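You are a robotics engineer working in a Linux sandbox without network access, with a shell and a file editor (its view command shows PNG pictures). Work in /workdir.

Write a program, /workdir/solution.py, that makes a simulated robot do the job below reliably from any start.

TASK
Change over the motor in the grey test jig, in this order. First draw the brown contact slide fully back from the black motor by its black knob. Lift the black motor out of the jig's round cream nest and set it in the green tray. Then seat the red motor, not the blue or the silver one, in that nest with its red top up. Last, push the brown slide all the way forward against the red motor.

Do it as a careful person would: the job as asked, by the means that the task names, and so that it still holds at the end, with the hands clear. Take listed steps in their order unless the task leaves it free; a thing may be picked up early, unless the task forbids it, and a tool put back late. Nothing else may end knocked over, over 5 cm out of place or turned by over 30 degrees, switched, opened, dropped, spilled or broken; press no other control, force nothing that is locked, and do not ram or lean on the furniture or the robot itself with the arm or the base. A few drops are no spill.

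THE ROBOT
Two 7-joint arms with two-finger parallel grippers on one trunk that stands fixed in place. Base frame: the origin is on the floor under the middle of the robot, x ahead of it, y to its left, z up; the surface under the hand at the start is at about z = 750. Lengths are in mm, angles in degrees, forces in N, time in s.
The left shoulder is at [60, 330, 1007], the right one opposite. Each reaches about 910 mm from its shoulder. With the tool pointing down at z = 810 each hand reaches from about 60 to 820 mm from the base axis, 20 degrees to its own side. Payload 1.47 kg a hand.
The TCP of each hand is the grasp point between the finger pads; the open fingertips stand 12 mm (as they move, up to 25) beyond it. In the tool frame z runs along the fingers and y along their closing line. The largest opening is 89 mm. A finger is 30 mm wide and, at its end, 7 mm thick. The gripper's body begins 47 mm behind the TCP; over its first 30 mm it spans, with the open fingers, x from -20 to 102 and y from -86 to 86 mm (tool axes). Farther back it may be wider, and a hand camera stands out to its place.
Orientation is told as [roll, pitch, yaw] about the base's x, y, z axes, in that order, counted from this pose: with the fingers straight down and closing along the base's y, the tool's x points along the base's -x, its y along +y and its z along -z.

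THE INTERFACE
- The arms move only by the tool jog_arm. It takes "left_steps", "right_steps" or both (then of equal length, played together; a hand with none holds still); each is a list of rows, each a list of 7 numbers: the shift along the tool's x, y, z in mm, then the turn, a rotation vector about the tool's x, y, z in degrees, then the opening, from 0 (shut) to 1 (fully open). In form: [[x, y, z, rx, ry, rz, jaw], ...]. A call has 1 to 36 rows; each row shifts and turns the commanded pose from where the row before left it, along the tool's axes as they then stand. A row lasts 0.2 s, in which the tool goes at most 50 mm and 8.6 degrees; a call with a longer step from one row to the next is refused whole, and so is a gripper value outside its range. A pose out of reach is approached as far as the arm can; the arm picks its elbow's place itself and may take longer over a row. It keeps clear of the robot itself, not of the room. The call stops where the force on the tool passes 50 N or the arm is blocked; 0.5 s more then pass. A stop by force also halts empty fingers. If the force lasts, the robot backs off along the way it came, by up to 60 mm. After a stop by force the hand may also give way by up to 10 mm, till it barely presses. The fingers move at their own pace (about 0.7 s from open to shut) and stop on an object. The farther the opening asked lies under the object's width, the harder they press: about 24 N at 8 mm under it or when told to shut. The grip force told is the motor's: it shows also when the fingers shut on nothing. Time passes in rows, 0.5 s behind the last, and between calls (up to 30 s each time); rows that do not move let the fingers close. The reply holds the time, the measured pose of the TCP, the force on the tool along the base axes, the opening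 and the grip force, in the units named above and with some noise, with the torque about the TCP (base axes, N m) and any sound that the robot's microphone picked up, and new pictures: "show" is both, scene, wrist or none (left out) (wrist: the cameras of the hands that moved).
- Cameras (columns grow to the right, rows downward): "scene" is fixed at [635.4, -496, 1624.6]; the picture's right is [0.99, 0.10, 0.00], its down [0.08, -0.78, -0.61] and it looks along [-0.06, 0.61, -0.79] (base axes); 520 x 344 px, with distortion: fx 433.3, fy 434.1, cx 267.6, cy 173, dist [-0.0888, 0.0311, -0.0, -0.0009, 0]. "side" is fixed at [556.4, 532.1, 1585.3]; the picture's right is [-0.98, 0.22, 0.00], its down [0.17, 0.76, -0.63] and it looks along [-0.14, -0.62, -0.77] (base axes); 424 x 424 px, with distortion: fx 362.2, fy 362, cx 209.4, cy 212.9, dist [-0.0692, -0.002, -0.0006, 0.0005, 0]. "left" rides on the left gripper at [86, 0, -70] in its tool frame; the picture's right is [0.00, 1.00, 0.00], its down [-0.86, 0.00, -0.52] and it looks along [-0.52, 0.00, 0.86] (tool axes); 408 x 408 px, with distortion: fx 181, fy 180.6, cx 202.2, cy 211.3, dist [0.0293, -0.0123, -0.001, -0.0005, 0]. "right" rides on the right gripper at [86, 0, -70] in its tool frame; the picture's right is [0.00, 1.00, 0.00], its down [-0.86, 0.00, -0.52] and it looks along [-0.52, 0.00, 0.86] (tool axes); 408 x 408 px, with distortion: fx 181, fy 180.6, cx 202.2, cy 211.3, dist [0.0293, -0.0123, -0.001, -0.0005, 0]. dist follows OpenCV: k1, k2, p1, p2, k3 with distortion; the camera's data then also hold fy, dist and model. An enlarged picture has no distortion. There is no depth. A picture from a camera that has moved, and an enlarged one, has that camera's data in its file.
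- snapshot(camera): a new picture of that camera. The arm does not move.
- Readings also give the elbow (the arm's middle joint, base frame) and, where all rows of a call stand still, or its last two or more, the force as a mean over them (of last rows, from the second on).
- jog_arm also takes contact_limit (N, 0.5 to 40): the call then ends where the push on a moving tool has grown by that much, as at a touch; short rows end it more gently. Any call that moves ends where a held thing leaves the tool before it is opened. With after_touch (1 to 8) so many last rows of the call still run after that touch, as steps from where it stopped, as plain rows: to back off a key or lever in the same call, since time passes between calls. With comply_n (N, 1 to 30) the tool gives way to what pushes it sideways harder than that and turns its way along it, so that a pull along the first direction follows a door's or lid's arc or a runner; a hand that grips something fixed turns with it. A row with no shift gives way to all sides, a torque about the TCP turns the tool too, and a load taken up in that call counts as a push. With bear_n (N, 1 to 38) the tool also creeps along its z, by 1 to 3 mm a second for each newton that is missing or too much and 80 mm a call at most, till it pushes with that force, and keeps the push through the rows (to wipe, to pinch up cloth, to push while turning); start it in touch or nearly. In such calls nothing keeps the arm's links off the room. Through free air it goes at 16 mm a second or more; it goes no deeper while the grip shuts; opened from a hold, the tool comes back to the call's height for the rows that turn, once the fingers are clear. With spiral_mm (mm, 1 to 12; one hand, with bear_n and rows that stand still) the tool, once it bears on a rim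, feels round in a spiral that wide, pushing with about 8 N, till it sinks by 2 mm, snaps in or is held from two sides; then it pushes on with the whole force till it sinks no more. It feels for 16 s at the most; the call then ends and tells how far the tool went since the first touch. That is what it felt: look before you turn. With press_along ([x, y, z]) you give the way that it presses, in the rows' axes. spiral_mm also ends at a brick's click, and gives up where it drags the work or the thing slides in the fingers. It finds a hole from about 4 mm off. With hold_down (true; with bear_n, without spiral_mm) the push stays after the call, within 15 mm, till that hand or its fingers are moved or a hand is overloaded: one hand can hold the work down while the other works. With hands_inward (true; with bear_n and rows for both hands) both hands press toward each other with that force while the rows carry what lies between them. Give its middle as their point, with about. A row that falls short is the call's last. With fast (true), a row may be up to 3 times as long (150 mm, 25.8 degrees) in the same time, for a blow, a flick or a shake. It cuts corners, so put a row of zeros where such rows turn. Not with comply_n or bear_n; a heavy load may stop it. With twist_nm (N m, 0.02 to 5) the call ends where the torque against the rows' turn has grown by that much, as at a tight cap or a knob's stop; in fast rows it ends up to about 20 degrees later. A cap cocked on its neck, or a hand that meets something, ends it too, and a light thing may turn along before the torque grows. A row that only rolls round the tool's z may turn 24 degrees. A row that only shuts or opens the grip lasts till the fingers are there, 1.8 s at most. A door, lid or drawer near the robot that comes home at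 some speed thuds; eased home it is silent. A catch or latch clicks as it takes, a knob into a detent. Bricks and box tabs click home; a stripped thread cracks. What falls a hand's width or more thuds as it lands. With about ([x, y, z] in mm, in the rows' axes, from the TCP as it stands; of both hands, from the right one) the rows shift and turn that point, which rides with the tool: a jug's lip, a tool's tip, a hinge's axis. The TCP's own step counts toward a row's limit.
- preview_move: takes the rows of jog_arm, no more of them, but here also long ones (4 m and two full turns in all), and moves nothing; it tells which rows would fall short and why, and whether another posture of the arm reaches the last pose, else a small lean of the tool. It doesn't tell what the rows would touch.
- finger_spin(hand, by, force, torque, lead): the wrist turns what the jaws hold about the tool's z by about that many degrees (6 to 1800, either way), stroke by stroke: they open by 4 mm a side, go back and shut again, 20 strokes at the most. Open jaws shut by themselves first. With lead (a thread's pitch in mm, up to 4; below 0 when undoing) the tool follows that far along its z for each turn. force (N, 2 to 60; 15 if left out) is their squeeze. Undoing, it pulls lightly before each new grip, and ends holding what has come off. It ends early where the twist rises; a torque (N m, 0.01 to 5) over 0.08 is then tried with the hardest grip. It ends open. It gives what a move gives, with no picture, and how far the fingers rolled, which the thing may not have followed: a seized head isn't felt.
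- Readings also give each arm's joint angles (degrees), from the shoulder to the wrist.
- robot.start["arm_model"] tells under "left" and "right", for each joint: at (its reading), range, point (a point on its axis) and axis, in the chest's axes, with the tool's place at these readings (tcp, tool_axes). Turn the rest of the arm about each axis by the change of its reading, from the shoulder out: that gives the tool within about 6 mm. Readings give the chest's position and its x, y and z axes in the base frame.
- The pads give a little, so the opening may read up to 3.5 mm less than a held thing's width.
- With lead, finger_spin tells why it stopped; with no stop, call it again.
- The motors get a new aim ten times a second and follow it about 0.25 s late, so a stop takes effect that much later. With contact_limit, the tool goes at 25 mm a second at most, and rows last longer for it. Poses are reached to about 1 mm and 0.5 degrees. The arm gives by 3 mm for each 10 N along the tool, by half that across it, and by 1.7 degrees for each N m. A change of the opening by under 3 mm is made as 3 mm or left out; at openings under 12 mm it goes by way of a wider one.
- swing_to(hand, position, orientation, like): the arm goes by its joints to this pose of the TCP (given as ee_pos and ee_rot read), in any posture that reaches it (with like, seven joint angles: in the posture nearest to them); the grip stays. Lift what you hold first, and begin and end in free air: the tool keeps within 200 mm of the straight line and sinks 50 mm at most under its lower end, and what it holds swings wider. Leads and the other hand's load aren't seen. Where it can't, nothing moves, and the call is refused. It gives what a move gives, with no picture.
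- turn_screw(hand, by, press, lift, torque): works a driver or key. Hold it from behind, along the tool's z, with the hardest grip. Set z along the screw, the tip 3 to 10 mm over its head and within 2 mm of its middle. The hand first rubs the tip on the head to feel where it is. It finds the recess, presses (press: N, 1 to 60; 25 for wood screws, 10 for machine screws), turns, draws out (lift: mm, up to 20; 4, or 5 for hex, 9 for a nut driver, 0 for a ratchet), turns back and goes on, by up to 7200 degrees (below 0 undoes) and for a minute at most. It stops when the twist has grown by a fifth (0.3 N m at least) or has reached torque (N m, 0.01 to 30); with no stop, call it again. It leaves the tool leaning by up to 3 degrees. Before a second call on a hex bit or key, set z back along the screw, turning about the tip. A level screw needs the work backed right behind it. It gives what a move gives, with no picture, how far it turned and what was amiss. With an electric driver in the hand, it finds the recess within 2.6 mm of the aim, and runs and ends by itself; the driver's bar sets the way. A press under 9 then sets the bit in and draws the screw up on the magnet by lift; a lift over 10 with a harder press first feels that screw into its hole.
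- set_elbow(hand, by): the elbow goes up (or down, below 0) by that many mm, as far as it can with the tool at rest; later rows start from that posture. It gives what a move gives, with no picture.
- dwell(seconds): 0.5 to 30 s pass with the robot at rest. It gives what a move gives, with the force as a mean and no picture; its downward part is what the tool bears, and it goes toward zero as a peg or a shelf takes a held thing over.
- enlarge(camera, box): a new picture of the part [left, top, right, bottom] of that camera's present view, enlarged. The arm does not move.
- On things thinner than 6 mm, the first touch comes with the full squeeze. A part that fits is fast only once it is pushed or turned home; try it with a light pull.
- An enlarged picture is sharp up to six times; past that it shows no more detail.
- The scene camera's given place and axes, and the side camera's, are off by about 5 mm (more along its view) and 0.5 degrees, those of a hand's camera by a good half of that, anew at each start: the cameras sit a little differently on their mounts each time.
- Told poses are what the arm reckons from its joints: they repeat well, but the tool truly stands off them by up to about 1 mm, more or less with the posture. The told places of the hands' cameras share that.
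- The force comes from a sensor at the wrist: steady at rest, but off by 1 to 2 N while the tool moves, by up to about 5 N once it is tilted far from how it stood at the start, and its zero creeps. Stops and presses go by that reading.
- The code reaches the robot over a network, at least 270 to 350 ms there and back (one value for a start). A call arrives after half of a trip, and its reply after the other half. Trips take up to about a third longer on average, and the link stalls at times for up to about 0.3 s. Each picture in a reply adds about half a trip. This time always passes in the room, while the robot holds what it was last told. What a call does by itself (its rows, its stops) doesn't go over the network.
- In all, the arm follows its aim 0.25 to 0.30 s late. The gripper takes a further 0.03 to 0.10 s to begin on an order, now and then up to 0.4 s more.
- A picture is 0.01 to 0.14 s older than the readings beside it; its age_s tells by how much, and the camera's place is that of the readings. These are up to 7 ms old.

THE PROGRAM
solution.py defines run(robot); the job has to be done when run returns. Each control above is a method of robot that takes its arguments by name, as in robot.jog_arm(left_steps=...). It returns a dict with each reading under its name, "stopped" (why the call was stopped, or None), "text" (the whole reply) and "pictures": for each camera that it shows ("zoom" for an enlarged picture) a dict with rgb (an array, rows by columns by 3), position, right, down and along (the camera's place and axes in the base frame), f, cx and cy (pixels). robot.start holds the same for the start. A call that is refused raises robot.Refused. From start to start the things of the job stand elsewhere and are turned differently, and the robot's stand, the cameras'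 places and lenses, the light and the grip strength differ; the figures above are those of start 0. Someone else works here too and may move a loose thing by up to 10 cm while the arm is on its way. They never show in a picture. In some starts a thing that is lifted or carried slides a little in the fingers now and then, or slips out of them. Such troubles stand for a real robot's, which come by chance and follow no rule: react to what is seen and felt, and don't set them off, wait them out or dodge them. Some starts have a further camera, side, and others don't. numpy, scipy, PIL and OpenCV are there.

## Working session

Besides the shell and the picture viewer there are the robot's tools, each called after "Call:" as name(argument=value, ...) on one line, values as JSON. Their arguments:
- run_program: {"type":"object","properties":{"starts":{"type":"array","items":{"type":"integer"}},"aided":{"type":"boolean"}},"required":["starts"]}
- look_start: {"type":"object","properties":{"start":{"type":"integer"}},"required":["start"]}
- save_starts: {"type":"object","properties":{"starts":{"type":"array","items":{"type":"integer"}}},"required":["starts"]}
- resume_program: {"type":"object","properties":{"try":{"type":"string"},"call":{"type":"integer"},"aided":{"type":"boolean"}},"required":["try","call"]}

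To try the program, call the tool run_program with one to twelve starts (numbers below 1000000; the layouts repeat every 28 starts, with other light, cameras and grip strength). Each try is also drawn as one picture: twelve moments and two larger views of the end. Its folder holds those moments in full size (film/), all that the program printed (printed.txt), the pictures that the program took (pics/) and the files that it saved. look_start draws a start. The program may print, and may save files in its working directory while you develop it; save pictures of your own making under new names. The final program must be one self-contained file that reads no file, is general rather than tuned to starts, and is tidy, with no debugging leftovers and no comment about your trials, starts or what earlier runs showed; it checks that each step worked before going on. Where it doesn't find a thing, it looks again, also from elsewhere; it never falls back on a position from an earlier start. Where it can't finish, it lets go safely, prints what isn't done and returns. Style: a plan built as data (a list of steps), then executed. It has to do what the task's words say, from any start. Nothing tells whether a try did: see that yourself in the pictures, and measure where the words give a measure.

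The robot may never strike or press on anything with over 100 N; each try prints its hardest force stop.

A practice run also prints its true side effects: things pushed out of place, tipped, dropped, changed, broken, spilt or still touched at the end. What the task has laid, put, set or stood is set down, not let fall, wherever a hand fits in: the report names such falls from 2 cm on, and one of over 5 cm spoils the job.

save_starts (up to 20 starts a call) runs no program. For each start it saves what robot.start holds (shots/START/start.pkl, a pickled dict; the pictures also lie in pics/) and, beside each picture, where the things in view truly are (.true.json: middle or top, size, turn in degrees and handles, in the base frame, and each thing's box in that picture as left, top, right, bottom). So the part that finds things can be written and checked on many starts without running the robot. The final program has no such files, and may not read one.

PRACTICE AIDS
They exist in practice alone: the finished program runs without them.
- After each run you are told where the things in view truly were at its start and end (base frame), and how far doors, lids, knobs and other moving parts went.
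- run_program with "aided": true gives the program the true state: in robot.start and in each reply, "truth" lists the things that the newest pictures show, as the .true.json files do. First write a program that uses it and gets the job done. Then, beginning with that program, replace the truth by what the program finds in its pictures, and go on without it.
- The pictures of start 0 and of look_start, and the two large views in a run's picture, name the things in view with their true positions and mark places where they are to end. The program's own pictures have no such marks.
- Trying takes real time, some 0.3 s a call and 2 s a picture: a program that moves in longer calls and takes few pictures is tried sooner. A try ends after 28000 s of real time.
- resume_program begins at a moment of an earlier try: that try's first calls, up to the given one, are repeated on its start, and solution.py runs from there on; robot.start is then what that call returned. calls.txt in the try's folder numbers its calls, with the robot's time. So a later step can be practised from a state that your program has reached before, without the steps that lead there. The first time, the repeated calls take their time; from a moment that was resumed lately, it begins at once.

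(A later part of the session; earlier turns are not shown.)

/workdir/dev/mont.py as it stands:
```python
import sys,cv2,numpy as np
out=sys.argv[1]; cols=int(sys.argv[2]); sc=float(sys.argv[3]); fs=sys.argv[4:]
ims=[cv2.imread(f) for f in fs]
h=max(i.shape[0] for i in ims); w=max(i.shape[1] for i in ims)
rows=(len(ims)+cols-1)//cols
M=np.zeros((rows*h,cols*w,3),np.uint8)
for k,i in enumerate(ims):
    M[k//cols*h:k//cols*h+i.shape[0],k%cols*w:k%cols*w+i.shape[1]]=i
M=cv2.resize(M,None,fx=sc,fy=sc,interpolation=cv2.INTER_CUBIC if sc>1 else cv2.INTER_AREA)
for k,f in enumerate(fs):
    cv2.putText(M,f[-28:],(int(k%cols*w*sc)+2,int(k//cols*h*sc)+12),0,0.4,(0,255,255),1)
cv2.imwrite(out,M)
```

View /workdir/runs/007_start9/film.png

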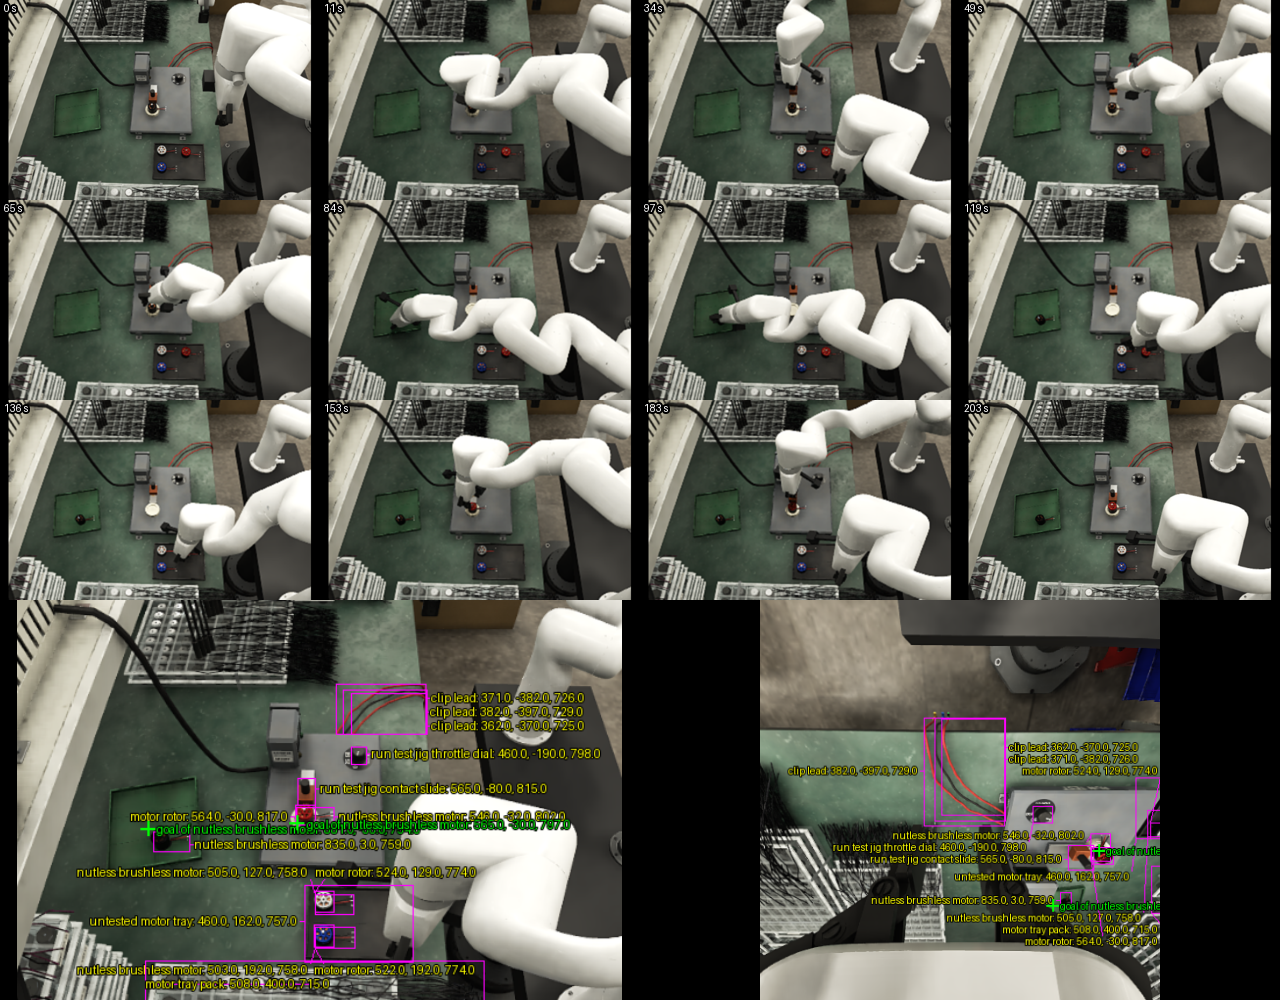

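Call:
run_program(starts=[100,101,102,103,104,105,106,107])

```text
start 100: the program ran to its end; ended at 202 s after 92 calls; force stops 0; side effects: none; picture: runs/008_start100/film.png
truly, at the start (base frame, mm): run test jig contact slide middle [615.0, -80.0, 815.0], slid to 36.0 (shut 0.0, open 36.0); nutless brushless motor middle [596.0, -30.0, 802.0], turned -90.0 degrees; tested motor tray top [865.0, 116.0, 754.0], turned -89.0 degrees; nutless brushless motor middle [466.0, 135.0, 758.0], turned -96.0 degrees; run test jig nest top [615.0, -30.0, 797.0], turned -90.0 degrees; motor rotor middle [485.0, 133.0, 774.0], turned to 0.0 degrees (shut 0.0, open 360.0); untested motor tray middle [510.0, 162.0, 757.0], turned -90.0 degrees; motor rotor middle [572.0, 192.0, 774.0], turned to 0.0 degrees (shut 0.0, open 360.0); motor rotor middle [574.0, 129.0, 774.0], turned to 0.0 degrees (shut 0.0, open 360.0); nutless brushless motor middle [553.0, 192.0, 758.0], turned -91.0 degrees; nutless brushless motor middle [555.0, 127.0, 758.0], turned -85.0 degrees; run test jig throttle dial middle [510.0, -190.0, 798.0], turned to 0.0 degrees (shut 0.0, open 150.0); motor rotor middle [615.0, -30.0, 817.0], turned to 0.0 degrees (shut 0.0, open 360.0); motor tray pack middle [558.0, 400.0, 715.0], turned -90.0 degrees; clip lead middle [412.0, -370.0, 725.0]; clip lead middle [421.0, -382.0, 726.0]
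truly, at the end (base frame, mm): run test jig contact slide middle [615.0, -80.0, 815.0], slid to 36.0 (shut 0.0, open 36.0); nutless brushless motor middle [845.0, 108.0, 759.0], turned -75.0 degrees; tested motor tray top [865.0, 116.0, 754.0], turned -89.0 degrees; nutless brushless motor middle [595.0, -30.0, 802.0], turned -88.0 degrees; run test jig nest top [615.0, -30.0, 797.0], turned -90.0 degrees; untested motor tray middle [510.0, 162.0, 757.0], turned -90.0 degrees; motor rotor middle [572.0, 192.0, 774.0], turned to -0.0 degrees (shut 0.0, open 360.0); nutless brushless motor middle [553.0, 192.0, 758.0], turned -91.0 degrees; motor rotor middle [574.0, 129.0, 774.0], turned to -0.0 degrees (shut 0.0, open 360.0); nutless brushless motor middle [555.0, 127.0, 758.0], turned -85.0 degrees; motor tray pack middle [558.0, 400.0, 715.0], turned -90.0 degrees; clip lead middle [412.0, -370.0, 725.0]; clip lead middle [421.0, -382.0, 726.0]; clip lead middle [432.0, -397.0, 729.0]; run test jig throttle dial middle [510.0, -190.0, 798.0], turned to 0.0 degrees (shut 0.0, open 150.0); motor rotor middle [614.0, -30.0, 817.0], turned to 1.0 degrees (shut 0.0, open 360.0)
truly, parts that move: run test jig contact slide slides from 0 (shut) to 36 (open) mm: 36 at the start, -0 to 36 on the way, 36 at the end; motor rotor turns from 0 (shut) to 360 (open) degrees: 0 at the start, 0 to 0 on the way, 0 at the end; motor rotor turns from 0 (shut) to 360 (open) degrees: 0 at the start, 0 to 0 on the way, -0 at the end; motor rotor turns from 0 (shut) to 360 (open) degrees: 0 at the start, 0 to 0 on the way, -0 at the end; run test jig throttle dial turns from 0 (shut) to 150 (open) degrees: 0 at the start, 0 to 0 on the way, 0 at the end; motor rotor turns from 0 (shut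) to 360 (open) degrees: 0 at the start, 0 to 0 on the way, 0 at the end; motor rotor turns from 0 (shut) to 360 (open) degrees: -0.1 at the start, -0.1 to -0.1 on the way, -0.1 at the end; motor rotor turns from 0 (shut) to 360 (open) degrees: -0 at the start, -0 to -0 on the way, -0 at the end
Done: find the jig
Done: draw the slide back
Done: set the black motor in the green tray
Done: seat the red motor in the nest
Done: push the slide forward
Done: take the hands clear

start 101: the program ran to its end; ended at 201 s after 92 calls; force stops 0; side effects: none; picture: runs/008_start101/film.png
truly, at the start (base frame, mm): run test jig contact slide middle [515.0, -30.0, 815.0], slid to 36.0 (shut 0.0, open 36.0); nutless brushless motor middle [496.0, 20.0, 802.0], turned -90.0 degrees; tested motor tray top [857.0, 44.0, 754.0], turned 73.0 degrees; nutless brushless motor middle [366.0, 185.0, 758.0], turned -96.0 degrees; run test jig nest top [515.0, 20.0, 797.0], turned -90.0 degrees; run test jig throttle dial middle [410.0, -140.0, 798.0], turned to 0.0 degrees (shut 0.0, open 150.0); motor rotor middle [385.0, 183.0, 774.0], turned to 0.0 degrees (shut 0.0, open 360.0); motor rotor middle [472.0, 242.0, 774.0], turned to 0.0 degrees (shut 0.0, open 360.0); motor rotor middle [474.0, 179.0, 774.0], turned to 0.0 degrees (shut 0.0, open 360.0); untested motor tray middle [410.0, 212.0, 757.0], turned -90.0 degrees; nutless brushless motor middle [453.0, 242.0, 758.0], turned -91.0 degrees; spare test lead middle [717.0, -210.0, 1117.0], turned -90.0 degrees; nutless brushless motor middle [455.0, 177.0, 758.0], turned -85.0 degrees; spare test lead middle [717.0, -240.0, 1107.0], turned -90.0 degrees; motor rotor middle [515.0, 20.0, 817.0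], turned to 0.0 degrees (shut 0.0, open 360.0); spare test lead middle [717.0, -270.0, 1097.0], turned -90.0 degrees
truly, at the end (base frame, mm): run test jig contact slide middle [515.0, -30.0, 815.0], slid to 36.0 (shut 0.0, open 36.0); nutless brushless motor middle [840.0, 43.0, 759.0], turned -76.0 degrees; tested motor tray top [857.0, 44.0, 754.0], turned 73.0 degrees; nutless brushless motor middle [496.0, 20.0, 802.0], turned -89.0 degrees; run test jig nest top [515.0, 20.0, 797.0], turned -90.0 degrees; motor rotor middle [472.0, 242.0, 774.0], turned to -0.0 degrees (shut 0.0, open 360.0); motor rotor middle [474.0, 179.0, 774.0], turned to -0.0 degrees (shut 0.0, open 360.0); untested motor tray middle [410.0, 212.0, 757.0], turned -90.0 degrees; nutless brushless motor middle [453.0, 242.0, 758.0], turned -91.0 degrees; nutless brushless motor middle [455.0, 177.0, 758.0], turned -85.0 degrees; motor rotor middle [514.0, 20.0, 817.0], turned to -1.1 degrees (shut 0.0, open 360.0); motor tray pack middle [458.0, 450.0, 715.0], turned -90.0 degrees; clip lead middle [332.0, -347.0, 729.0]; clip lead middle [321.0, -332.0, 726.0]; clip lead middle [312.0, -320.0, 725.0]; run test jig throttle dial middle [410.0, -140.0, 798.0], turned to 0.0 degrees (shut 0.0, open 150.0)
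truly, parts that move: run test jig contact slide slides from 0 (shut) to 36 (open) mm: 36 at the start, -0 to 36 on the way, 36 at the end; run test jig throttle dial turns from 0 (shut) to 150 (open) degrees: 0 at the start, 0 to 0 on the way, 0 at the end; motor rotor turns from 0 (shut) to 360 (open) degrees: 0 at the start, 0 to 0 on the way, 0 at the end; motor rotor turns from 0 (shut) to 360 (open) degrees: 0 at the start, 0 to 0 on the way, -0 at the end; motor rotor turns from 0 (shut) to 360 (open) degrees: 0 at the start, 0 to 0 on the way, -0 at the end; motor rotor turns from 0 (shut) to 360 (open) degrees: 0 at the start, 0 to 0.3 on the way, 0.3 at the end; motor rotor turns from 0 (shut) to 360 (open) degrees: 0.3 at the start, 0.3 to 0.3 on the way, 0.3 at the end; motor rotor turns from 0 (shut) to 360 (open) degrees: -0.4 at the start, -1.1 to -0.4 on the way, -0.9 at the end
Done: find the jig
Done: draw the slide back
Done: set the black motor in the green tray
Done: seat the red motor in the nest
Done: push the slide forward
Done: take the hands clear

start 102: the program ran to its end; ended at 204 s after 92 calls; force stops 0; side effects: none; picture: runs/008_start102/film.png
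truly, at the start (base frame, mm): run test jig contact slide middle [615.0, -80.0, 815.0], slid to 36.0 (shut 0.0, open 36.0); nutless brushless motor middle [596.0, -30.0, 802.0], turned -90.0 degrees; tested motor tray top [841.0, -31.0, 754.0], turned -58.0 degrees; nutless brushless motor middle [466.0, 135.0, 758.0], turned -96.0 degrees; run test jig nest top [615.0, -30.0, 797.0], turned -90.0 degrees; motor rotor middle [485.0, 133.0, 774.0], turned to 0.0 degrees (shut 0.0, open 360.0); untested motor tray middle [510.0, 162.0, 757.0], turned -90.0 degrees; motor rotor middle [574.0, 129.0, 774.0], turned to 0.0 degrees (shut 0.0, open 360.0); motor rotor middle [572.0, 192.0, 774.0], turned to 0.0 degrees (shut 0.0, open 360.0); nutless brushless motor middle [555.0, 127.0, 758.0], turned -84.0 degrees; nutless brushless motor middle [553.0, 192.0, 758.0], turned -91.0 degrees; run test jig throttle dial middle [510.0, -190.0, 798.0], turned to 0.0 degrees (shut 0.0, open 150.0); motor rotor middle [615.0, -30.0, 817.0], turned to 0.0 degrees (shut 0.0, open 360.0); motor tray pack middle [558.0, 400.0, 715.0], turned -90.0 degrees
truly, at the end (base frame, mm): run test jig contact slide middle [615.0, -80.0, 815.0], slid to 36.0 (shut 0.0, open 36.0); nutless brushless motor middle [811.0, -36.0, 759.0], turned -88.0 degrees; tested motor tray top [841.0, -31.0, 754.0], turned -58.0 degrees; nutless brushless motor middle [595.0, -29.0, 802.0], turned -92.0 degrees; run test jig nest top [615.0, -30.0, 797.0], turned -90.0 degrees; untested motor tray middle [510.0, 162.0, 757.0], turned -90.0 degrees; motor rotor middle [572.0, 192.0, 774.0], turned to 0.0 degrees (shut 0.0, open 360.0); nutless brushless motor middle [553.0, 192.0, 758.0], turned -91.0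 degrees; motor rotor middle [574.0, 129.0, 774.0], turned to -0.0 degrees (shut 0.0, open 360.0); nutless brushless motor middle [555.0, 127.0, 758.0], turned -84.0 degrees; motor tray pack middle [558.0, 400.0, 715.0], turned -90.0 degrees; clip lead middle [412.0, -369.0, 725.0]; clip lead middle [421.0, -382.0, 726.0]; clip lead middle [432.0, -396.0, 729.0]; run test jig throttle dial middle [510.0, -190.0, 798.0], turned to 0.0 degrees (shut 0.0, open 150.0); motor rotor middle [614.0, -29.0, 817.0], turned to -0.0 degrees (shut 0.0, open 360.0)
truly, parts that move: run test jig contact slide slides from 0 (shut) to 36 (open) mm: 36 at the start, -0 to 36 on the way, 36 at the end; motor rotor turns from 0 (shut) to 360 (open) degrees: 0 at the start, 0 to 0 on the way, -0 at the end; motor rotor turns from 0 (shut) to 360 (open) degrees: 0 at the start, 0 to 0 on the way, -0 at the end; motor rotor turns from 0 (shut) to 360 (open) degrees: 0 at the start, 0 to 0 on the way, 0 at the end; run test jig throttle dial turns from 0 (shut) to 150 (open) degrees: 0 at the start, 0 to 0 on the way, 0 at the end; motor rotor turns from 0 (shut) to 360 (open) degrees: 0 at the start, 0 to 0 on the way, 0 at the end; motor rotor turns from 0 (shut) to 360 (open) degrees: 0.1 at the start, 0.1 to 0.1 on the way, 0.1 at the end; motor rotor turns from 0 (shut) to 360 (open) degrees: 0.1 at the start, 0.1 to 0.1 on the way, 0.1 at the end
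Done: find the jig
Done: draw the slide back
Done: set the black motor in the green tray
Done: seat the red motor in the nest
Done: push the slide forward
Done: take the hands clear

start 103: the program ran to its end; ended at 204 s after 92 calls; force stops 0; side effects: none; picture: runs/008_start103/film.png
truly, at the start (base frame, mm): run test jig contact slide middle [565.0, -80.0, 815.0], slid to 36.0 (shut 0.0, open 36.0); nutless brushless motor middle [546.0, -30.0, 802.0], turned -90.0 degrees; tested motor tray top [815.0, 72.0, 754.0], turned 98.0 degrees; nutless brushless motor middle [416.0, 135.0, 758.0], turned -96.0 degrees; run test jig nest top [565.0, -30.0, 797.0], turned -90.0 degrees; run test jig throttle dial middle [460.0, -190.0, 798.0], turned to 0.0 degrees (shut 0.0, open 150.0); motor rotor middle [522.0, 192.0, 774.0], turned to 0.0 degrees (shut 0.0, open 360.0); motor rotor middle [565.0, -30.0, 817.0], turned to 0.0 degrees (shut 0.0, open 360.0); motor rotor middle [435.0, 133.0, 774.0], turned to 0.0 degrees (shut 0.0, open 360.0); motor rotor middle [524.0, 129.0, 774.0], turned to 0.0 degrees (shut 0.0, open 360.0); nutless brushless motor middle [503.0, 192.0, 758.0], turned -91.0 degrees; untested motor tray middle [460.0, 162.0, 757.0], turned -90.0 degrees; nutless brushless motor middle [505.0, 127.0, 758.0], turned -85.0 degrees; motor tray pack middle [508.0, 400.0, 715.0], turned -90.0 degrees; spare test lead middle [767.0, -260.0, 1117.0], turned -90.0 degrees; clip lead middle [362.0, -370.0, 725.0]
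truly, at the end (base frame, mm): run test jig contact slide middle [565.0, -80.0, 815.0], slid to 36.0 (shut 0.0, open 36.0); nutless brushless motor middle [796.0, 66.0, 759.0], turned -68.0 degrees; tested motor tray top [815.0, 72.0, 754.0], turned 98.0 degrees; nutless brushless motor middle [545.0, -29.0, 802.0], turned -90.0 degrees; run test jig nest top [565.0, -30.0, 797.0], turned -90.0 degrees; motor rotor middle [522.0, 192.0, 774.0], turned to -0.0 degrees (shut 0.0, open 360.0); untested motor tray middle [460.0, 162.0, 757.0], turned -90.0 degrees; nutless brushless motor middle [503.0, 192.0, 758.0], turned -91.0 degrees; motor rotor middle [524.0, 129.0, 774.0], turned to -0.0 degrees (shut 0.0, open 360.0); nutless brushless motor middle [505.0, 127.0, 758.0], turned -85.0 degrees; motor tray pack middle [508.0, 400.0, 715.0], turned -90.0 degrees; clip lead middle [382.0, -397.0, 729.0]; clip lead middle [371.0, -382.0, 726.0]; clip lead middle [362.0, -370.0, 725.0]; run test jig throttle dial middle [460.0, -190.0, 798.0], turned to 0.0 degrees (shut 0.0, open 150.0); motor rotor middle [564.0, -29.0, 817.0], turned to -1.3 degrees (shut 0.0, open 360.0)
truly, parts that move: run test jig contact slide slides from 0 (shut) to 36 (open) mm: 36 at the start, -0 to 36 on the way, 36 at the end; run test jig throttle dial turns from 0 (shut) to 150 (open) degrees: 0 at the start, 0 to 0 on the way, 0 at the end; motor rotor turns from 0 (shut) to 360 (open) degrees: 0 at the start, 0 to 0 on the way, -0 at the end; motor rotor turns from 0 (shut) to 360 (open) degrees: 0 at the start, 0 to 0 on the way, 0 at the end; motor rotor turns from 0 (shut) to 360 (open) degrees: 0 at the start, 0 to 0 on the way, 0 at the end; motor rotor turns from 0 (shut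) to 360 (open) degrees: 0 at the start, 0 to 0 on the way, -0 at the end; motor rotor turns from 0 (shut) to 360 (open) degrees: 0.5 at the start, 0.5 to 0.5 on the way, 0.5 at the end; motor rotor turns from 0 (shut) to 360 (open) degrees: 0.5 at the start, 0.5 to 0.5 on the way, 0.5 at the end
Done: find the jig
Done: draw the slide back
Done: set the black motor in the green tray
Done: seat the red motor in the nest
Done: push the slide forward
Done: take the hands clear

start 104: the program ran to its end; ended at 201 s after 92 calls; force stops 0; side effects: none; picture: runs/008_start104/film.png
truly, at the start (base frame, mm): run test jig contact slide middle [615.0, -80.0, 815.0], slid to 36.0 (shut 0.0, open 36.0); nutless brushless motor middle [596.0, -30.0, 802.0], turned -90.0 degrees; tested motor tray top [840.0, -53.0, 754.0], turned 36.0 degrees; nutless brushless motor middle [466.0, 135.0, 758.0], turned -96.0 degrees; run test jig nest top [615.0, -30.0, 797.0], turned -90.0 degrees; run test jig throttle dial middle [510.0, -190.0, 798.0], turned to 0.0 degrees (shut 0.0, open 150.0); motor rotor middle [485.0, 133.0, 774.0], turned to 0.0 degrees (shut 0.0, open 360.0); untested motor tray middle [510.0, 162.0, 757.0], turned -90.0 degrees; motor rotor middle [574.0, 129.0, 774.0], turned to 0.0 degrees (shut 0.0, open 360.0); motor rotor middle [615.0, -30.0, 817.0], turned to 0.0 degrees (shut 0.0, open 360.0); motor rotor middle [572.0, 192.0, 774.0], turned to 0.0 degrees (shut 0.0, open 360.0); nutless brushless motor middle [555.0, 127.0, 758.0], turned -85.0 degrees; nutless brushless motor middle [553.0, 192.0, 758.0], turned -91.0 degrees; clip lead middle [412.0, -370.0, 725.0]; clip lead middle [421.0, -382.0, 726.0]; clip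 lead middle [432.0, -397.0, 729.0]
truly, at the end (base frame, mm): run test jig contact slide middle [615.0, -80.0, 815.0], slid to 36.0 (shut 0.0, open 36.0); nutless brushless motor middle [813.0, -41.0, 759.0], turned -84.0 degrees; tested motor tray top [840.0, -53.0, 754.0], turned 36.0 degrees; nutless brushless motor middle [596.0, -29.0, 802.0], turned -91.0 degrees; run test jig nest top [615.0, -30.0, 797.0], turned -90.0 degrees; untested motor tray middle [510.0, 162.0, 757.0], turned -90.0 degrees; motor rotor middle [572.0, 192.0, 774.0], turned to -0.0 degrees (shut 0.0, open 360.0); nutless brushless motor middle [553.0, 192.0, 758.0], turned -91.0 degrees; motor rotor middle [574.0, 129.0, 774.0], turned to -0.0 degrees (shut 0.0, open 360.0); nutless brushless motor middle [555.0, 127.0, 758.0], turned -85.0 degrees; motor tray pack middle [558.0, 400.0, 715.0], turned -90.0 degrees; clip lead middle [412.0, -370.0, 725.0]; clip lead middle [421.0, -382.0, 726.0]; clip lead middle [432.0, -397.0, 729.0]; run test jig throttle dial middle [510.0, -190.0, 798.0], turned to 0.0 degrees (shut 0.0, open 150.0); motor rotor middle [615.0, -29.0, 817.0], turned to -0.2 degrees (shut 0.0, open 360.0)
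truly, parts that move: run test jig contact slide slides from 0 (shut) to 36 (open) mm: 36 at the start, -0 to 36 on the way, 36 at the end; run test jig throttle dial turns from 0 (shut) to 150 (open) degrees: 0 at the start, 0 to 0 on the way, 0 at the end; motor rotor turns from 0 (shut) to 360 (open) degrees: 0 at the start, 0 to 0 on the way, -0 at the end; motor rotor turns from 0 (shut) to 360 (open) degrees: 0 at the start, 0 to 0 on the way, -0 at the end; motor rotor turns from 0 (shut) to 360 (open) degrees: 0 at the start, 0 to 0.4 on the way, 0.4 at the end; motor rotor turns from 0 (shut) to 360 (open) degrees: 0 at the start, 0 to 0 on the way, -0 at the end; motor rotor turns from 0 (shut) to 360 (open) degrees: 0.4 at the start, -0 to 0.4 on the way, -0 at the end; motor rotor turns from 0 (shut) to 360 (open) degrees: 0.4 at the start, 0.4 to 0.4 on the way, 0.4 at the end
Done: find the jig
Done: draw the slide back
Done: set the black motor in the green tray
Done: seat the red motor in the nest
Done: push the slide forward
Done: take the hands clear

start 105: the program ran to its end; ended at 199 s after 92 calls; force stops 0; side effects: none; picture: runs/008_start105/film.png
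truly, at the start (base frame, mm): run test jig contact slide middle [565.0, -80.0, 815.0], slid to 36.0 (shut 0.0, open 36.0); nutless brushless motor middle [546.0, -30.0, 802.0], turned -90.0 degrees; tested motor tray top [795.0, 33.0, 754.0], turned 42.0 degrees; nutless brushless motor middle [416.0, 135.0, 758.0], turned -96.0 degrees; run test jig nest top [565.0, -30.0, 797.0], turned -90.0 degrees; run test jig throttle dial middle [460.0, -190.0, 798.0], turned to 0.0 degrees (shut 0.0, open 150.0); motor rotor middle [435.0, 133.0, 774.0], turned to 0.0 degrees (shut 0.0, open 360.0); motor rotor middle [524.0, 129.0, 774.0], turned to 0.0 degrees (shut 0.0, open 360.0); motor rotor middle [522.0, 192.0, 774.0], turned to 0.0 degrees (shut 0.0, open 360.0); motor rotor middle [565.0, -30.0, 817.0], turned to 0.0 degrees (shut 0.0, open 360.0); untested motor tray middle [460.0, 162.0, 757.0], turned -90.0 degrees; nutless brushless motor middle [505.0, 127.0, 758.0], turned -85.0 degrees; nutless brushless motor middle [503.0, 192.0, 758.0], turned -91.0 degrees; clip lead middle [362.0, -370.0, 725.0]; clip lead middle [371.0, -382.0, 726.0]; clip lead middle [382.0, -397.0, 729.0]
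truly, at the end (base frame, mm): run test jig contact slide middle [565.0, -80.0, 815.0], slid to 36.0 (shut 0.0, open 36.0); nutless brushless motor middle [776.0, 32.0, 759.0], turned -79.0 degrees; tested motor tray top [795.0, 33.0, 754.0], turned 42.0 degrees; nutless brushless motor middle [544.0, -29.0, 806.0], turned -87.0 degrees; run test jig nest top [565.0, -30.0, 797.0], turned -90.0 degrees; motor rotor middle [522.0, 192.0, 774.0], turned to 0.0 degrees (shut 0.0, open 360.0); untested motor tray middle [460.0, 162.0, 757.0], turned -90.0 degrees; nutless brushless motor middle [503.0, 192.0, 758.0], turned -91.0 degrees; motor rotor middle [524.0, 129.0, 774.0], turned to 0.0 degrees (shut 0.0, open 360.0); nutless brushless motor middle [505.0, 127.0, 758.0], turned -85.0 degrees; motor tray pack middle [508.0, 400.0, 715.0], turned -90.0 degrees; clip lead middle [382.0, -397.0, 729.0]; clip lead middle [371.0, -382.0, 726.0]; clip lead middle [362.0, -370.0, 725.0]; run test jig throttle dial middle [460.0, -190.0, 798.0], turned to 0.0 degrees (shut 0.0, open 150.0); motor rotor middle [564.0, -30.0, 820.0], turned to 1.0 degrees (shut 0.0, open 360.0)
truly, parts that move: run test jig contact slide slides from 0 (shut) to 36 (open) mm: 36 at the start, -0 to 36 on the way, 36 at the end; run test jig throttle dial turns from 0 (shut) to 150 (open) degrees: 0 at the start, 0 to 0 on the way, 0 at the end; motor rotor turns from 0 (shut) to 360 (open) degrees: 0 at the start, 0 to 0 on the way, 0 at the end; motor rotor turns from 0 (shut) to 360 (open) degrees: 0 at the start, 0 to 0 on the way, 0 at the end; motor rotor turns from 0 (shut) to 360 (open) degrees: 0 at the start, 0 to 0 on the way, 0 at the end; motor rotor turns from 0 (shut) to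 360 (open) degrees: 0 at the start, 0 to 0 on the way, 0 at the end; motor rotor turns from 0 (shut) to 360 (open) degrees: 0.3 at the start, 0.3 to 0.3 on the way, 0.3 at the end; motor rotor turns from 0 (shut) to 360 (open) degrees: 0.3 at the start, 0.3 to 0.3 on the way, 0.3 at the end
Done: find the jig
Done: draw the slide back
Done: set the black motor in the green tray
Done: seat the red motor in the nest
Done: push the slide forward
Done: take the hands clear

start 106: the program ran to its end; ended at 200 s after 92 calls; force stops 0; side effects: none; picture: runs/008_start106/film.png
truly, at the start (base frame, mm): run test jig contact slide middle [515.0, -80.0, 815.0], slid to 36.0 (shut 0.0, open 36.0); nutless brushless motor middle [496.0, -30.0, 802.0], turned -90.0 degrees; tested motor tray top [793.0, 45.0, 754.0], turned -101.0 degrees; nutless brushless motor middle [366.0, 135.0, 758.0], turned -96.0 degrees; run test jig nest top [515.0, -30.0, 797.0], turned -90.0 degrees; motor rotor middle [472.0, 192.0, 774.0], turned to 0.0 degrees (shut 0.0, open 360.0); motor rotor middle [385.0, 133.0, 774.0], turned to 0.0 degrees (shut 0.0, open 360.0); motor rotor middle [474.0, 129.0, 774.0], turned to 0.0 degrees (shut 0.0, open 360.0); nutless brushless motor middle [453.0, 192.0, 758.0], turned -91.0 degrees; untested motor tray middle [410.0, 162.0, 757.0], turned -90.0 degrees; run test jig throttle dial middle [410.0, -190.0, 798.0], turned to 0.0 degrees (shut 0.0, open 150.0); nutless brushless motor middle [455.0, 127.0, 758.0], turned -85.0 degrees; spare test lead middle [717.0, -260.0, 1117.0], turned -90.0 degrees; motor rotor middle [515.0, -30.0, 817.0], turned to 0.0 degrees (shut 0.0, open 360.0); spare test lead middle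 [717.0, -290.0, 1107.0], turned -90.0 degrees; motor tray pack middle [458.0, 400.0, 715.0], turned -90.0 degrees
truly, at the end (base frame, mm): run test jig contact slide middle [515.0, -80.0, 815.0], slid to 36.0 (shut 0.0, open 36.0); nutless brushless motor middle [774.0, 42.0, 759.0], turned -72.0 degrees; tested motor tray top [793.0, 45.0, 754.0], turned -101.0 degrees; nutless brushless motor middle [495.0, -29.0, 802.0], turned -91.0 degrees; run test jig nest top [515.0, -30.0, 797.0], turned -90.0 degrees; motor rotor middle [472.0, 192.0, 774.0], turned to -0.0 degrees (shut 0.0, open 360.0); nutless brushless motor middle [453.0, 192.0, 758.0], turned -91.0 degrees; untested motor tray middle [410.0, 162.0, 757.0], turned -90.0 degrees; motor rotor middle [474.0, 129.0, 774.0], turned to -0.0 degrees (shut 0.0, open 360.0); nutless brushless motor middle [455.0, 127.0, 758.0], turned -85.0 degrees; motor tray pack middle [458.0, 400.0, 715.0], turned -90.0 degrees; clip lead middle [332.0, -397.0, 729.0]; clip lead middle [321.0, -382.0, 726.0]; run test jig throttle dial middle [410.0, -190.0, 798.0], turned to 0.0 degrees (shut 0.0, open 150.0); clip lead middle [312.0, -370.0, 725.0]; motor rotor middle [514.0, -29.0, 817.0], turned to -0.5 degrees (shut 0.0, open 360.0)
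truly, parts that move: run test jig contact slide slides from 0 (shut) to 36 (open) mm: 36 at the start, -0 to 36 on the way, 36 at the end; motor rotor turns from 0 (shut) to 360 (open) degrees: 0 at the start, 0 to 0 on the way, -0 at the end; motor rotor turns from 0 (shut) to 360 (open) degrees: 0 at the start, 0 to 0 on the way, 0 at the end; motor rotor turns from 0 (shut) to 360 (open) degrees: 0 at the start, 0 to 0 on the way, -0 at the end; run test jig throttle dial turns from 0 (shut) to 150 (open) degrees: 0 at the start, 0 to 0 on the way, 0 at the end; motor rotor turns from 0 (shut) to 360 (open) degrees: 0 at the start, 0 to 0.1 on the way, 0.1 at the end; motor rotor turns from 0 (shut) to 360 (open) degrees: 0.2 at the start, 0.2 to 0.2 on the way, 0.2 at the end; motor rotor turns from 0 (shut) to 360 (open) degrees: 0.2 at the start, 0.2 to 0.2 on the way, 0.2 at the end
Done: find the jig
Done: draw the slide back
Done: set the black motor in the green tray
Done: seat the red motor in the nest
Done: push the slide forward
Done: take the hands clear

start 107: the program ran to its end; ended at 194 s after 92 calls; force stops 0; side effects: none; picture: runs/008_start107/film.png
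truly, at the start (base frame, mm): run test jig contact slide middle [565.0, -80.0, 815.0], slid to 36.0 (shut 0.0, open 36.0); nutless brushless motor middle [546.0, -30.0, 802.0], turned -90.0 degrees; tested motor tray top [819.0, -50.0, 754.0], turned 158.0 degrees; nutless brushless motor middle [416.0, 135.0, 758.0], turned -96.0 degrees; run test jig nest top [565.0, -30.0, 797.0], turned -90.0 degrees; motor rotor middle [435.0, 133.0, 774.0], turned to 0.0 degrees (shut 0.0, open 360.0); run test jig throttle dial middle [460.0, -190.0, 798.0], turned to 0.0 degrees (shut 0.0, open 150.0); motor rotor middle [522.0, 192.0, 774.0], turned to 0.0 degrees (shut 0.0, open 360.0); motor rotor middle [524.0, 129.0, 774.0], turned to 0.0 degrees (shut 0.0, open 360.0); untested motor tray middle [460.0, 162.0, 757.0], turned -90.0 degrees; nutless brushless motor middle [503.0, 192.0, 758.0], turned -91.0 degrees; nutless brushless motor middle [505.0, 127.0, 758.0], turned -85.0 degrees; motor rotor middle [565.0, -30.0, 817.0], turned to 0.0 degrees (shut 0.0, open 360.0); clip lead middle [362.0, -370.0, 725.0]; clip lead middle [371.0, -382.0, 726.0]; motor tray pack middle [508.0, 400.0, 715.0], turned -90.0 degrees
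truly, at the end (base frame, mm): run test jig contact slide middle [565.0, -80.0, 815.0], slid to 36.0 (shut 0.0, open 36.0); nutless brushless motor middle [800.0, -49.0, 759.0], turned -84.0 degrees; tested motor tray top [819.0, -50.0, 754.0], turned 158.0 degrees; nutless brushless motor middle [546.0, -30.0, 802.0], turned -90.0 degrees; run test jig nest top [565.0, -30.0, 797.0], turned -90.0 degrees; motor rotor middle [522.0, 192.0, 774.0], turned to -0.0 degrees (shut 0.0, open 360.0); untested motor tray middle [460.0, 162.0, 757.0], turned -90.0 degrees; nutless brushless motor middle [503.0, 192.0, 758.0], turned -91.0 degrees; motor rotor middle [524.0, 129.0, 774.0], turned to -0.0 degrees (shut 0.0, open 360.0); nutless brushless motor middle [505.0, 127.0, 758.0], turned -85.0 degrees; motor tray pack middle [508.0, 400.0, 715.0], turned -90.0 degrees; clip lead middle [382.0, -397.0, 729.0]; clip lead middle [371.0, -382.0, 726.0]; clip lead middle [362.0, -370.0, 725.0]; run test jig throttle dial middle [460.0, -190.0, 798.0], turned to 0.0 degrees (shut 0.0, open 150.0); motor rotor middle [564.0, -30.0, 817.0], turned to 0.1 degrees (shut 0.0, open 360.0)
truly, parts that move: run test jig contact slide slides from 0 (shut) to 36 (open) mm: 36 at the start, -0 to 36 on the way, 36 at the end; motor rotor turns from 0 (shut) to 360 (open) degrees: 0 at the start, 0 to 0.1 on the way, 0.1 at the end; run test jig throttle dial turns from 0 (shut) to 150 (open) degrees: 0 at the start, 0 to 0 on the way, 0 at the end; motor rotor turns from 0 (shut) to 360 (open) degrees: 0 at the start, 0 to 0 on the way, -0 at the end; motor rotor turns from 0 (shut) to 360 (open) degrees: 0 at the start, 0 to 0 on the way, -0 at the end; motor rotor turns from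 0 (shut) to 360 (open) degrees: 0 at the start, 0 to 0.2 on the way, 0.2 at the end; motor rotor turns from 0 (shut) to 360 (open) degrees: 0.7 at the start, 0.7 to 0.7 on the way, 0.7 at the end; motor rotor turns from 0 (shut) to 360 (open) degrees: 0.7 at the start, 0.7 to 0.7 on the way, 0.7 at the end
Done: find the jig
Done: draw the slide back
Done: set the black motor in the green tray
Done: seat the red motor in the nest
Done: push the slide forward
Done: take the hands clear
```

```bash
cd /workdir; grep -v '^k' runs/008_start105/trace.txt | cut -c1-250 | sed -n '10,40p'; for k in 100 101 102 103 104 105 106 107; do grep -A1 -h '^fit_held' runs/008_start$k/trace.txt | grep -v '^--' | sed 's/z>[-0-9]*\/1[0-9.]* x>-[0-9]*//g' | cut -c1-170; done; P=runs/008_start105/pics; ls $P/*zoom.png | tail -8; python3 dev/mont.py dev/m.png 4 1 $(ls $P/*zoom.png | tail -8)
```

```text
choose_way (.. black <[564.7 -30.5 797.1] z>58/0.6 x>180> .. ..) -> (<[ 5.6 -4.3 37. ] z>142/140.0 x>142> 49.60 <[793.7  36.  754. ] z>0/0.0 x>-168>) 
> pick_up (.. black <[564.7 -30.5 797.1] z>58/0.6 x>180> <[ 5.6 -4.3 37. ] z>142/140.0 x>142> 49.60)
feel (.. <[559.3 -25.9 834.1] z>-38/139.9 x>-37> 6.00) -> 0.40 at <[559.4 -25.6 833.8] z>-38/139.8 x>-37> gap 50.2 F [-1.2, -2.1, -0.5] t 73.2
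grip (.. 20.00) -> None at <[559.2 -25.5 833.9] z>-38/139.8 x>-37> gap 34.3 F [-1.4, -2.4, -0.1] t 74.7
pick_up  -> <[-18.1  -0.   32.9] z>0/140.0 x>135> 
> carry (.. black <[-18.1  -0.   32.9] z>0/140.0 x>135> <[793.7  36.  754. ] z>0/0.0 x>-168>)
carry  -> None 
measure_tray (..) -> <[795.6  36.7 750. ] z>0/0.0 x>42> 
fit_held_motor (.. <[787.2  38.  810.3] z>-26/140.3 x>-26> <[-18.1  -0.   32.9] z>0/140.0 x>135> black) -> (<[-17.4   0.3  31.4] z>0/139.6 x>135> 0.97) 
feel (.. <[787.7  39.2 781.3] z>-25/140.0 x>-25> 4.00) -> 10.06 at <[788.   38.7 791.3] z>-26/140.2 x>-26> gap 34.3 F [-0.8, -2.0, -0.1] t 87.8
grip (.. 49.60) -> None at <[787.9  38.7 791.3] z>-26/140.2 x>-26> gap 49.5 F [-1.3, -2.1, -0.5] t 89.1
measure_motor (.. [793.7  36.  769. ] black) -> <[794.   35.4 754.2] z>52/0.6 x>-168> 
measure_tray (..) -> <[793.4  36.  750. ] z>0/0.0 x>42> 
measure_motor (.. [438.3 133.1 770. ] red) -> <[434.6 132.9 754.6] z>-88/0.6 x>176> 
can_reach (.. <[434.6 132.  839.6] z>92/179.4 x>-34> <[434.6 132.5 789.6] z>92/179.4 x>-34> <[564.9 -29.8 862.5] z>0/180.0 x>-30> <[564.9 -29.8 827.5] z>0/180.0 x>-30>) -> True at <[438.2 133.1 845. ] z>22/179.9 x>22> gap 88.8 F [0.0, 0.1, 0.0] t 122
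choose_way (.. red <[434.6 132.9 754.6] z>-88/0.6 x>176> .. ..) -> (<[ 0.  0. 35.] z>0/180.0 x>150> 49.60 <[564.9 -29.8 797.5] z>0/0.0 x>180>) 
> pick_up (.. red <[434.6 132.9 754.6] z>-88/0.6 x>176> <[ 0.  0. 35.] z>0/180.0 x>150> 49.60)
feel (.. <[434.6 132.5 789.6] z>92/179.4 x>-34> 6.00) -> 0.90 at <[434.4 133.  790.3] z>107/179.4 x>-35> gap 50.2 F [0.4, -0.2, 0.3] t 132.2
grip (.. 20.00) -> None at <[434.4 132.8 790.5] z>107/179.4 x>-35> gap 34.6 F [0.3, -0.3, 0.4] t 133.7
pick_up  -> <[ 0.4  0.  35.9] z>0/180.0 x>150> 
> carry (.. red <[ 0.4  0.  35.9] z>0/180.0 x>150> <[564.9 -29.8 797.5] z>0/0.0 x>180>)
carry  -> None 
fit_held_motor (.. <[564.6 -29.6 848.9] z>60/179.8 x>-30> <[ 0.4  0.  35.9] z>0/180.0 x>150> red) -> (<[ 2.4 -0.  33.8] z>0/177.2 x>150> 0.89) 
feel (.. <[562.8 -28.6 823.3] z>0/180.0 x>-30> 4.00) -> 15.37 at <[562.6 -28.3 838.7] z>-75/179.7 x>-30> gap 34.6 F [0.3, -0.3, 0.3] t 145.1
grip (.. 49.60) -> None at <[562.5 -28.3 838.7] z>-75/179.7 x>-30> gap 49.5 F [0.3, -0.5, 0.4] t 146.4
measure_motor (.. [564.9 -29.8 812.5] red) -> <[563.1 -28.9 799.1] z>-47/4.9 x>-178> 
feel (.. <[ 564.4 -117.8  854.7] z>0/180.0 x>165> 8.00) -> 0.32 at <[ 564.6 -117.7  854.9] z>-2/179.6 x>164> gap 39.9 F [-0.1, 0.2, 0.7] t 171.6
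grip (.. 5.00) -> None at <[ 564.6 -117.6  855. ] z>-2/179.6 x>164> gap 17.5 F [0.5, 0.8, 0.4] t 173.0
feel (.. <[564.6 -73.8 854.7] z>0/180.0 x>165> 12.00) -> 7.56 at <[564.7 -81.4 855.1] z>-139/179.6 x>164> gap 17.5 F [0.0, -1.4, 1.0] t 178.6
grip (.. 36.00) -> None at <[564.7 -81.4 855.1] z>-139/179.6 x>165> gap 36.0 F [-0.1, 0.2, 0.4] t 180.1
fit_slide (.. <[564.9 -29.8 797.5] z>0/0.0 x>-0>) -> (0.38 0.95) 
fit_held_motor (.. <[858.3 115.  811.3] > <[-19.3  -0.   32.3] z>0/140.0 x>143> black) -> (<[-18.3   0.5  31.1] z>0/139.5 x>143> 0.97) 
feel (.. <[858.1 115.6 781.6] > 4.00) -> 9.75 at <[859.1 114.8 791.3] > gap 34.7 F [0.1, 0.7, 1.2] t 89.7
fit_held_motor (.. <[615.6 -30.1 845.3] > <[-0.   0.  34.6] z>0/180.0 x>150> red) -> (<[ 1.5  0.3 34.2] z>0/176.2 x>150> 0.87) 
feel (.. <[614.5 -28.7 822.6] > 4.00) -> 9.05 at <[614.3 -29.2 831.6] > gap 34.5 F [0.5, 0.2, 0.3] t 147.7
fit_held_motor (.. <[851.1  50.4 811.7] > <[-18.5  -0.   32.8] z>0/140.0 x>135> black) -> (<[-17.7   0.4  31.9] z>0/139.7 x>135> 1.00) 
feel (.. <[851.   50.4 781.8] > 4.00) -> 8.61 at <[851.4  50.2 790.4] > gap 34.4 F [-1.6, 1.0, -0.2] t 90.5
fit_held_motor (.. <[514.6  20.3 847.7] > <[-0.3  0.  36.4] z>0/180.0 x>150> red) -> (<[ 1.  -0.1 34.7] z>0/176.6 x>150> 0.90) 
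feel (.. <[513.9  20.4 823.2] > 4.00) -> 10.27 at <[514.8  20.  833.4] > gap 34.8 F [-0.3, 0.5, 0.3] t 148.9
fit_held_motor (.. <[822.8 -31.4 809.7] > <[-18.8  -0.   32.9] z>0/140.0 x>143> black) -> (<[-16.9  -0.1  31.2] z>0/139.6 x>143> 0.93) 
feel (.. <[823.2 -31.6 780.7] > 4.00) -> 10.59 at <[823.8 -32.2 791.3] > gap 34.9 F [2.0, -0.8, 1.2] t 89.3
fit_held_motor (.. <[614.6 -30.2 845.3] > <[ 0.2  0.  34.5] z>0/180.0 x>150> red) -> (<[ 2.3  0.2 32.3] z>0/178.6 x>150> 0.91) 
feel (.. <[613.2 -28.8 821.2] > 4.00) -> 10.23 at <[613.6 -28.9 831.4] > gap 34.9 F [0.4, 0.3, 0.0] t 148.2
fit_held_motor (.. <[807.5  74.6 811.4] > <[-18.3  -0.   32.2] z>0/140.0 x>135> black) -> (<[-17.3  -0.2  31.3] z>0/139.7 x>135> 1.00) 
feel (.. <[807.   75.6 781.1] > 4.00) -> 9.31 at <[806.8  76.3 790.4] > gap 34.0 F [-0.1, 0.4, 0.3] t 90.4
fit_held_motor (.. <[564.8 -29.5 847.5] > <[ 0.4  0.  34.5] z>0/180.0 x>150> red) -> (<[ 1.9  0.2 32.4] z>0/177.0 x>150> 0.93) 
feel (.. <[563.9 -28.2 821.1] > 4.00) -> 10.19 at <[563.2 -28.1 831.3] > gap 34.8 F [-0.6, 0.5, -0.2] t 149.8
fit_held_motor (.. <[824.5 -34.5 809.5] > <[-17.7  -0.   32.6] z>0/140.0 x>143> black) -> (<[-16.5   0.1  31.6] z>0/139.6 x>143> 0.97) 
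feel (.. <[824.8 -35.  780.8] > 4.00) -> 9.85 at <[825.7 -36.  790.6] > gap 35.2 F [0.1, 0.0, 0.4] t 88.2
fit_held_motor (.. <[614.6 -30.1 847. ] > <[ 0.3  0.  34.9] z>0/180.0 x>150> red) -> (<[ 1.5 -0.1 33.6] z>0/176.4 x>150> 0.92) 
feel (.. <[614.2 -29.7 822.6] > 4.00) -> 10.21 at <[615.3 -29.7 832.7] > gap 34.7 F [0.2, 0.1, 0.2] t 146.3
fit_held_motor (.. <[787.2  38.  810.3] > <[-18.1  -0.   32.9] z>0/140.0 x>135> black) -> (<[-17.4   0.3  31.4] z>0/139.6 x>135> 0.97) 
feel (.. <[787.7  39.2 781.3] > 4.00) -> 10.06 at <[788.   38.7 791.3] > gap 34.3 F [-0.8, -2.0, -0.1] t 87.8
fit_held_motor (.. <[564.6 -29.6 848.9] > <[ 0.4  0.  35.9] z>0/180.0 x>150> red) -> (<[ 2.4 -0.  33.8] z>0/177.2 x>150> 0.89) 
feel (.. <[562.8 -28.6 823.3] > 4.00) -> 15.37 at <[562.6 -28.3 838.7] > gap 34.6 F [0.3, -0.3, 0.3] t 145.1
fit_held_motor (.. <[784.3  47.8 810.8] > <[-19.   -0.   33.1] z>0/140.0 x>135> black) -> (<[-18.2   0.2  32.4] z>0/139.7 x>135> 0.97) 
feel (.. <[784.4  49.3 782.5] > 4.00) -> 10.15 at <[785.2  49.5 792.6] > gap 34.6 F [-1.5, -0.7, -0.4] t 88.9
fit_held_motor (.. <[513.9 -30.8 847.3] > <[ 0.   0.  35.5] z>0/180.0 x>150> red) -> (<[ 2.1  0.2 33.3] z>0/176.9 x>150> 0.91) 
feel (.. <[512.8 -28.6 823.1] > 4.00) -> 10.11 at <[513.4 -29.3 833.2] > gap 34.9 F [-0.4, -0.5, 0.0] t 147.3
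fit_held_motor (.. <[812.8 -43.9 812.8] > <[-19.1  -0.   33.6] z>0/140.0 x>135> black) -> (<[-18.8   0.2  33.1] z>0/139.9 x>135> 1.00) 
feel (.. <[812.7 -42.7 783.4] > 4.00) -> 8.09 at <[812.5 -44.  791.4] > gap 34.3 F [-0.3, 0.9, -0.1] t 85.2
fit_held_motor (.. <[565.7 -30.8 845.7] > <[-0.3  0.  35.3] z>0/180.0 x>150> red) -> (<[ 1.1  0.1 33.8] z>0/176.9 x>150> 0.91) 
feel (.. <[563.9 -29.8 821.3] > 4.00) -> 10.38 at <[563.9 -29.9 831.7] > gap 34.8 F [-0.3, 0.4, 0.3] t 141.6
runs/008_start105/pics/078_zoom.png
runs/008_start105/pics/081_zoom.png
runs/008_start105/pics/088_zoom.png
runs/008_start105/pics/095_zoom.png
runs/008_start105/pics/097_zoom.png
runs/008_start105/pics/100_zoom.png
runs/008_start105/pics/113_zoom.png
runs/008_start105/pics/115_zoom.png
```

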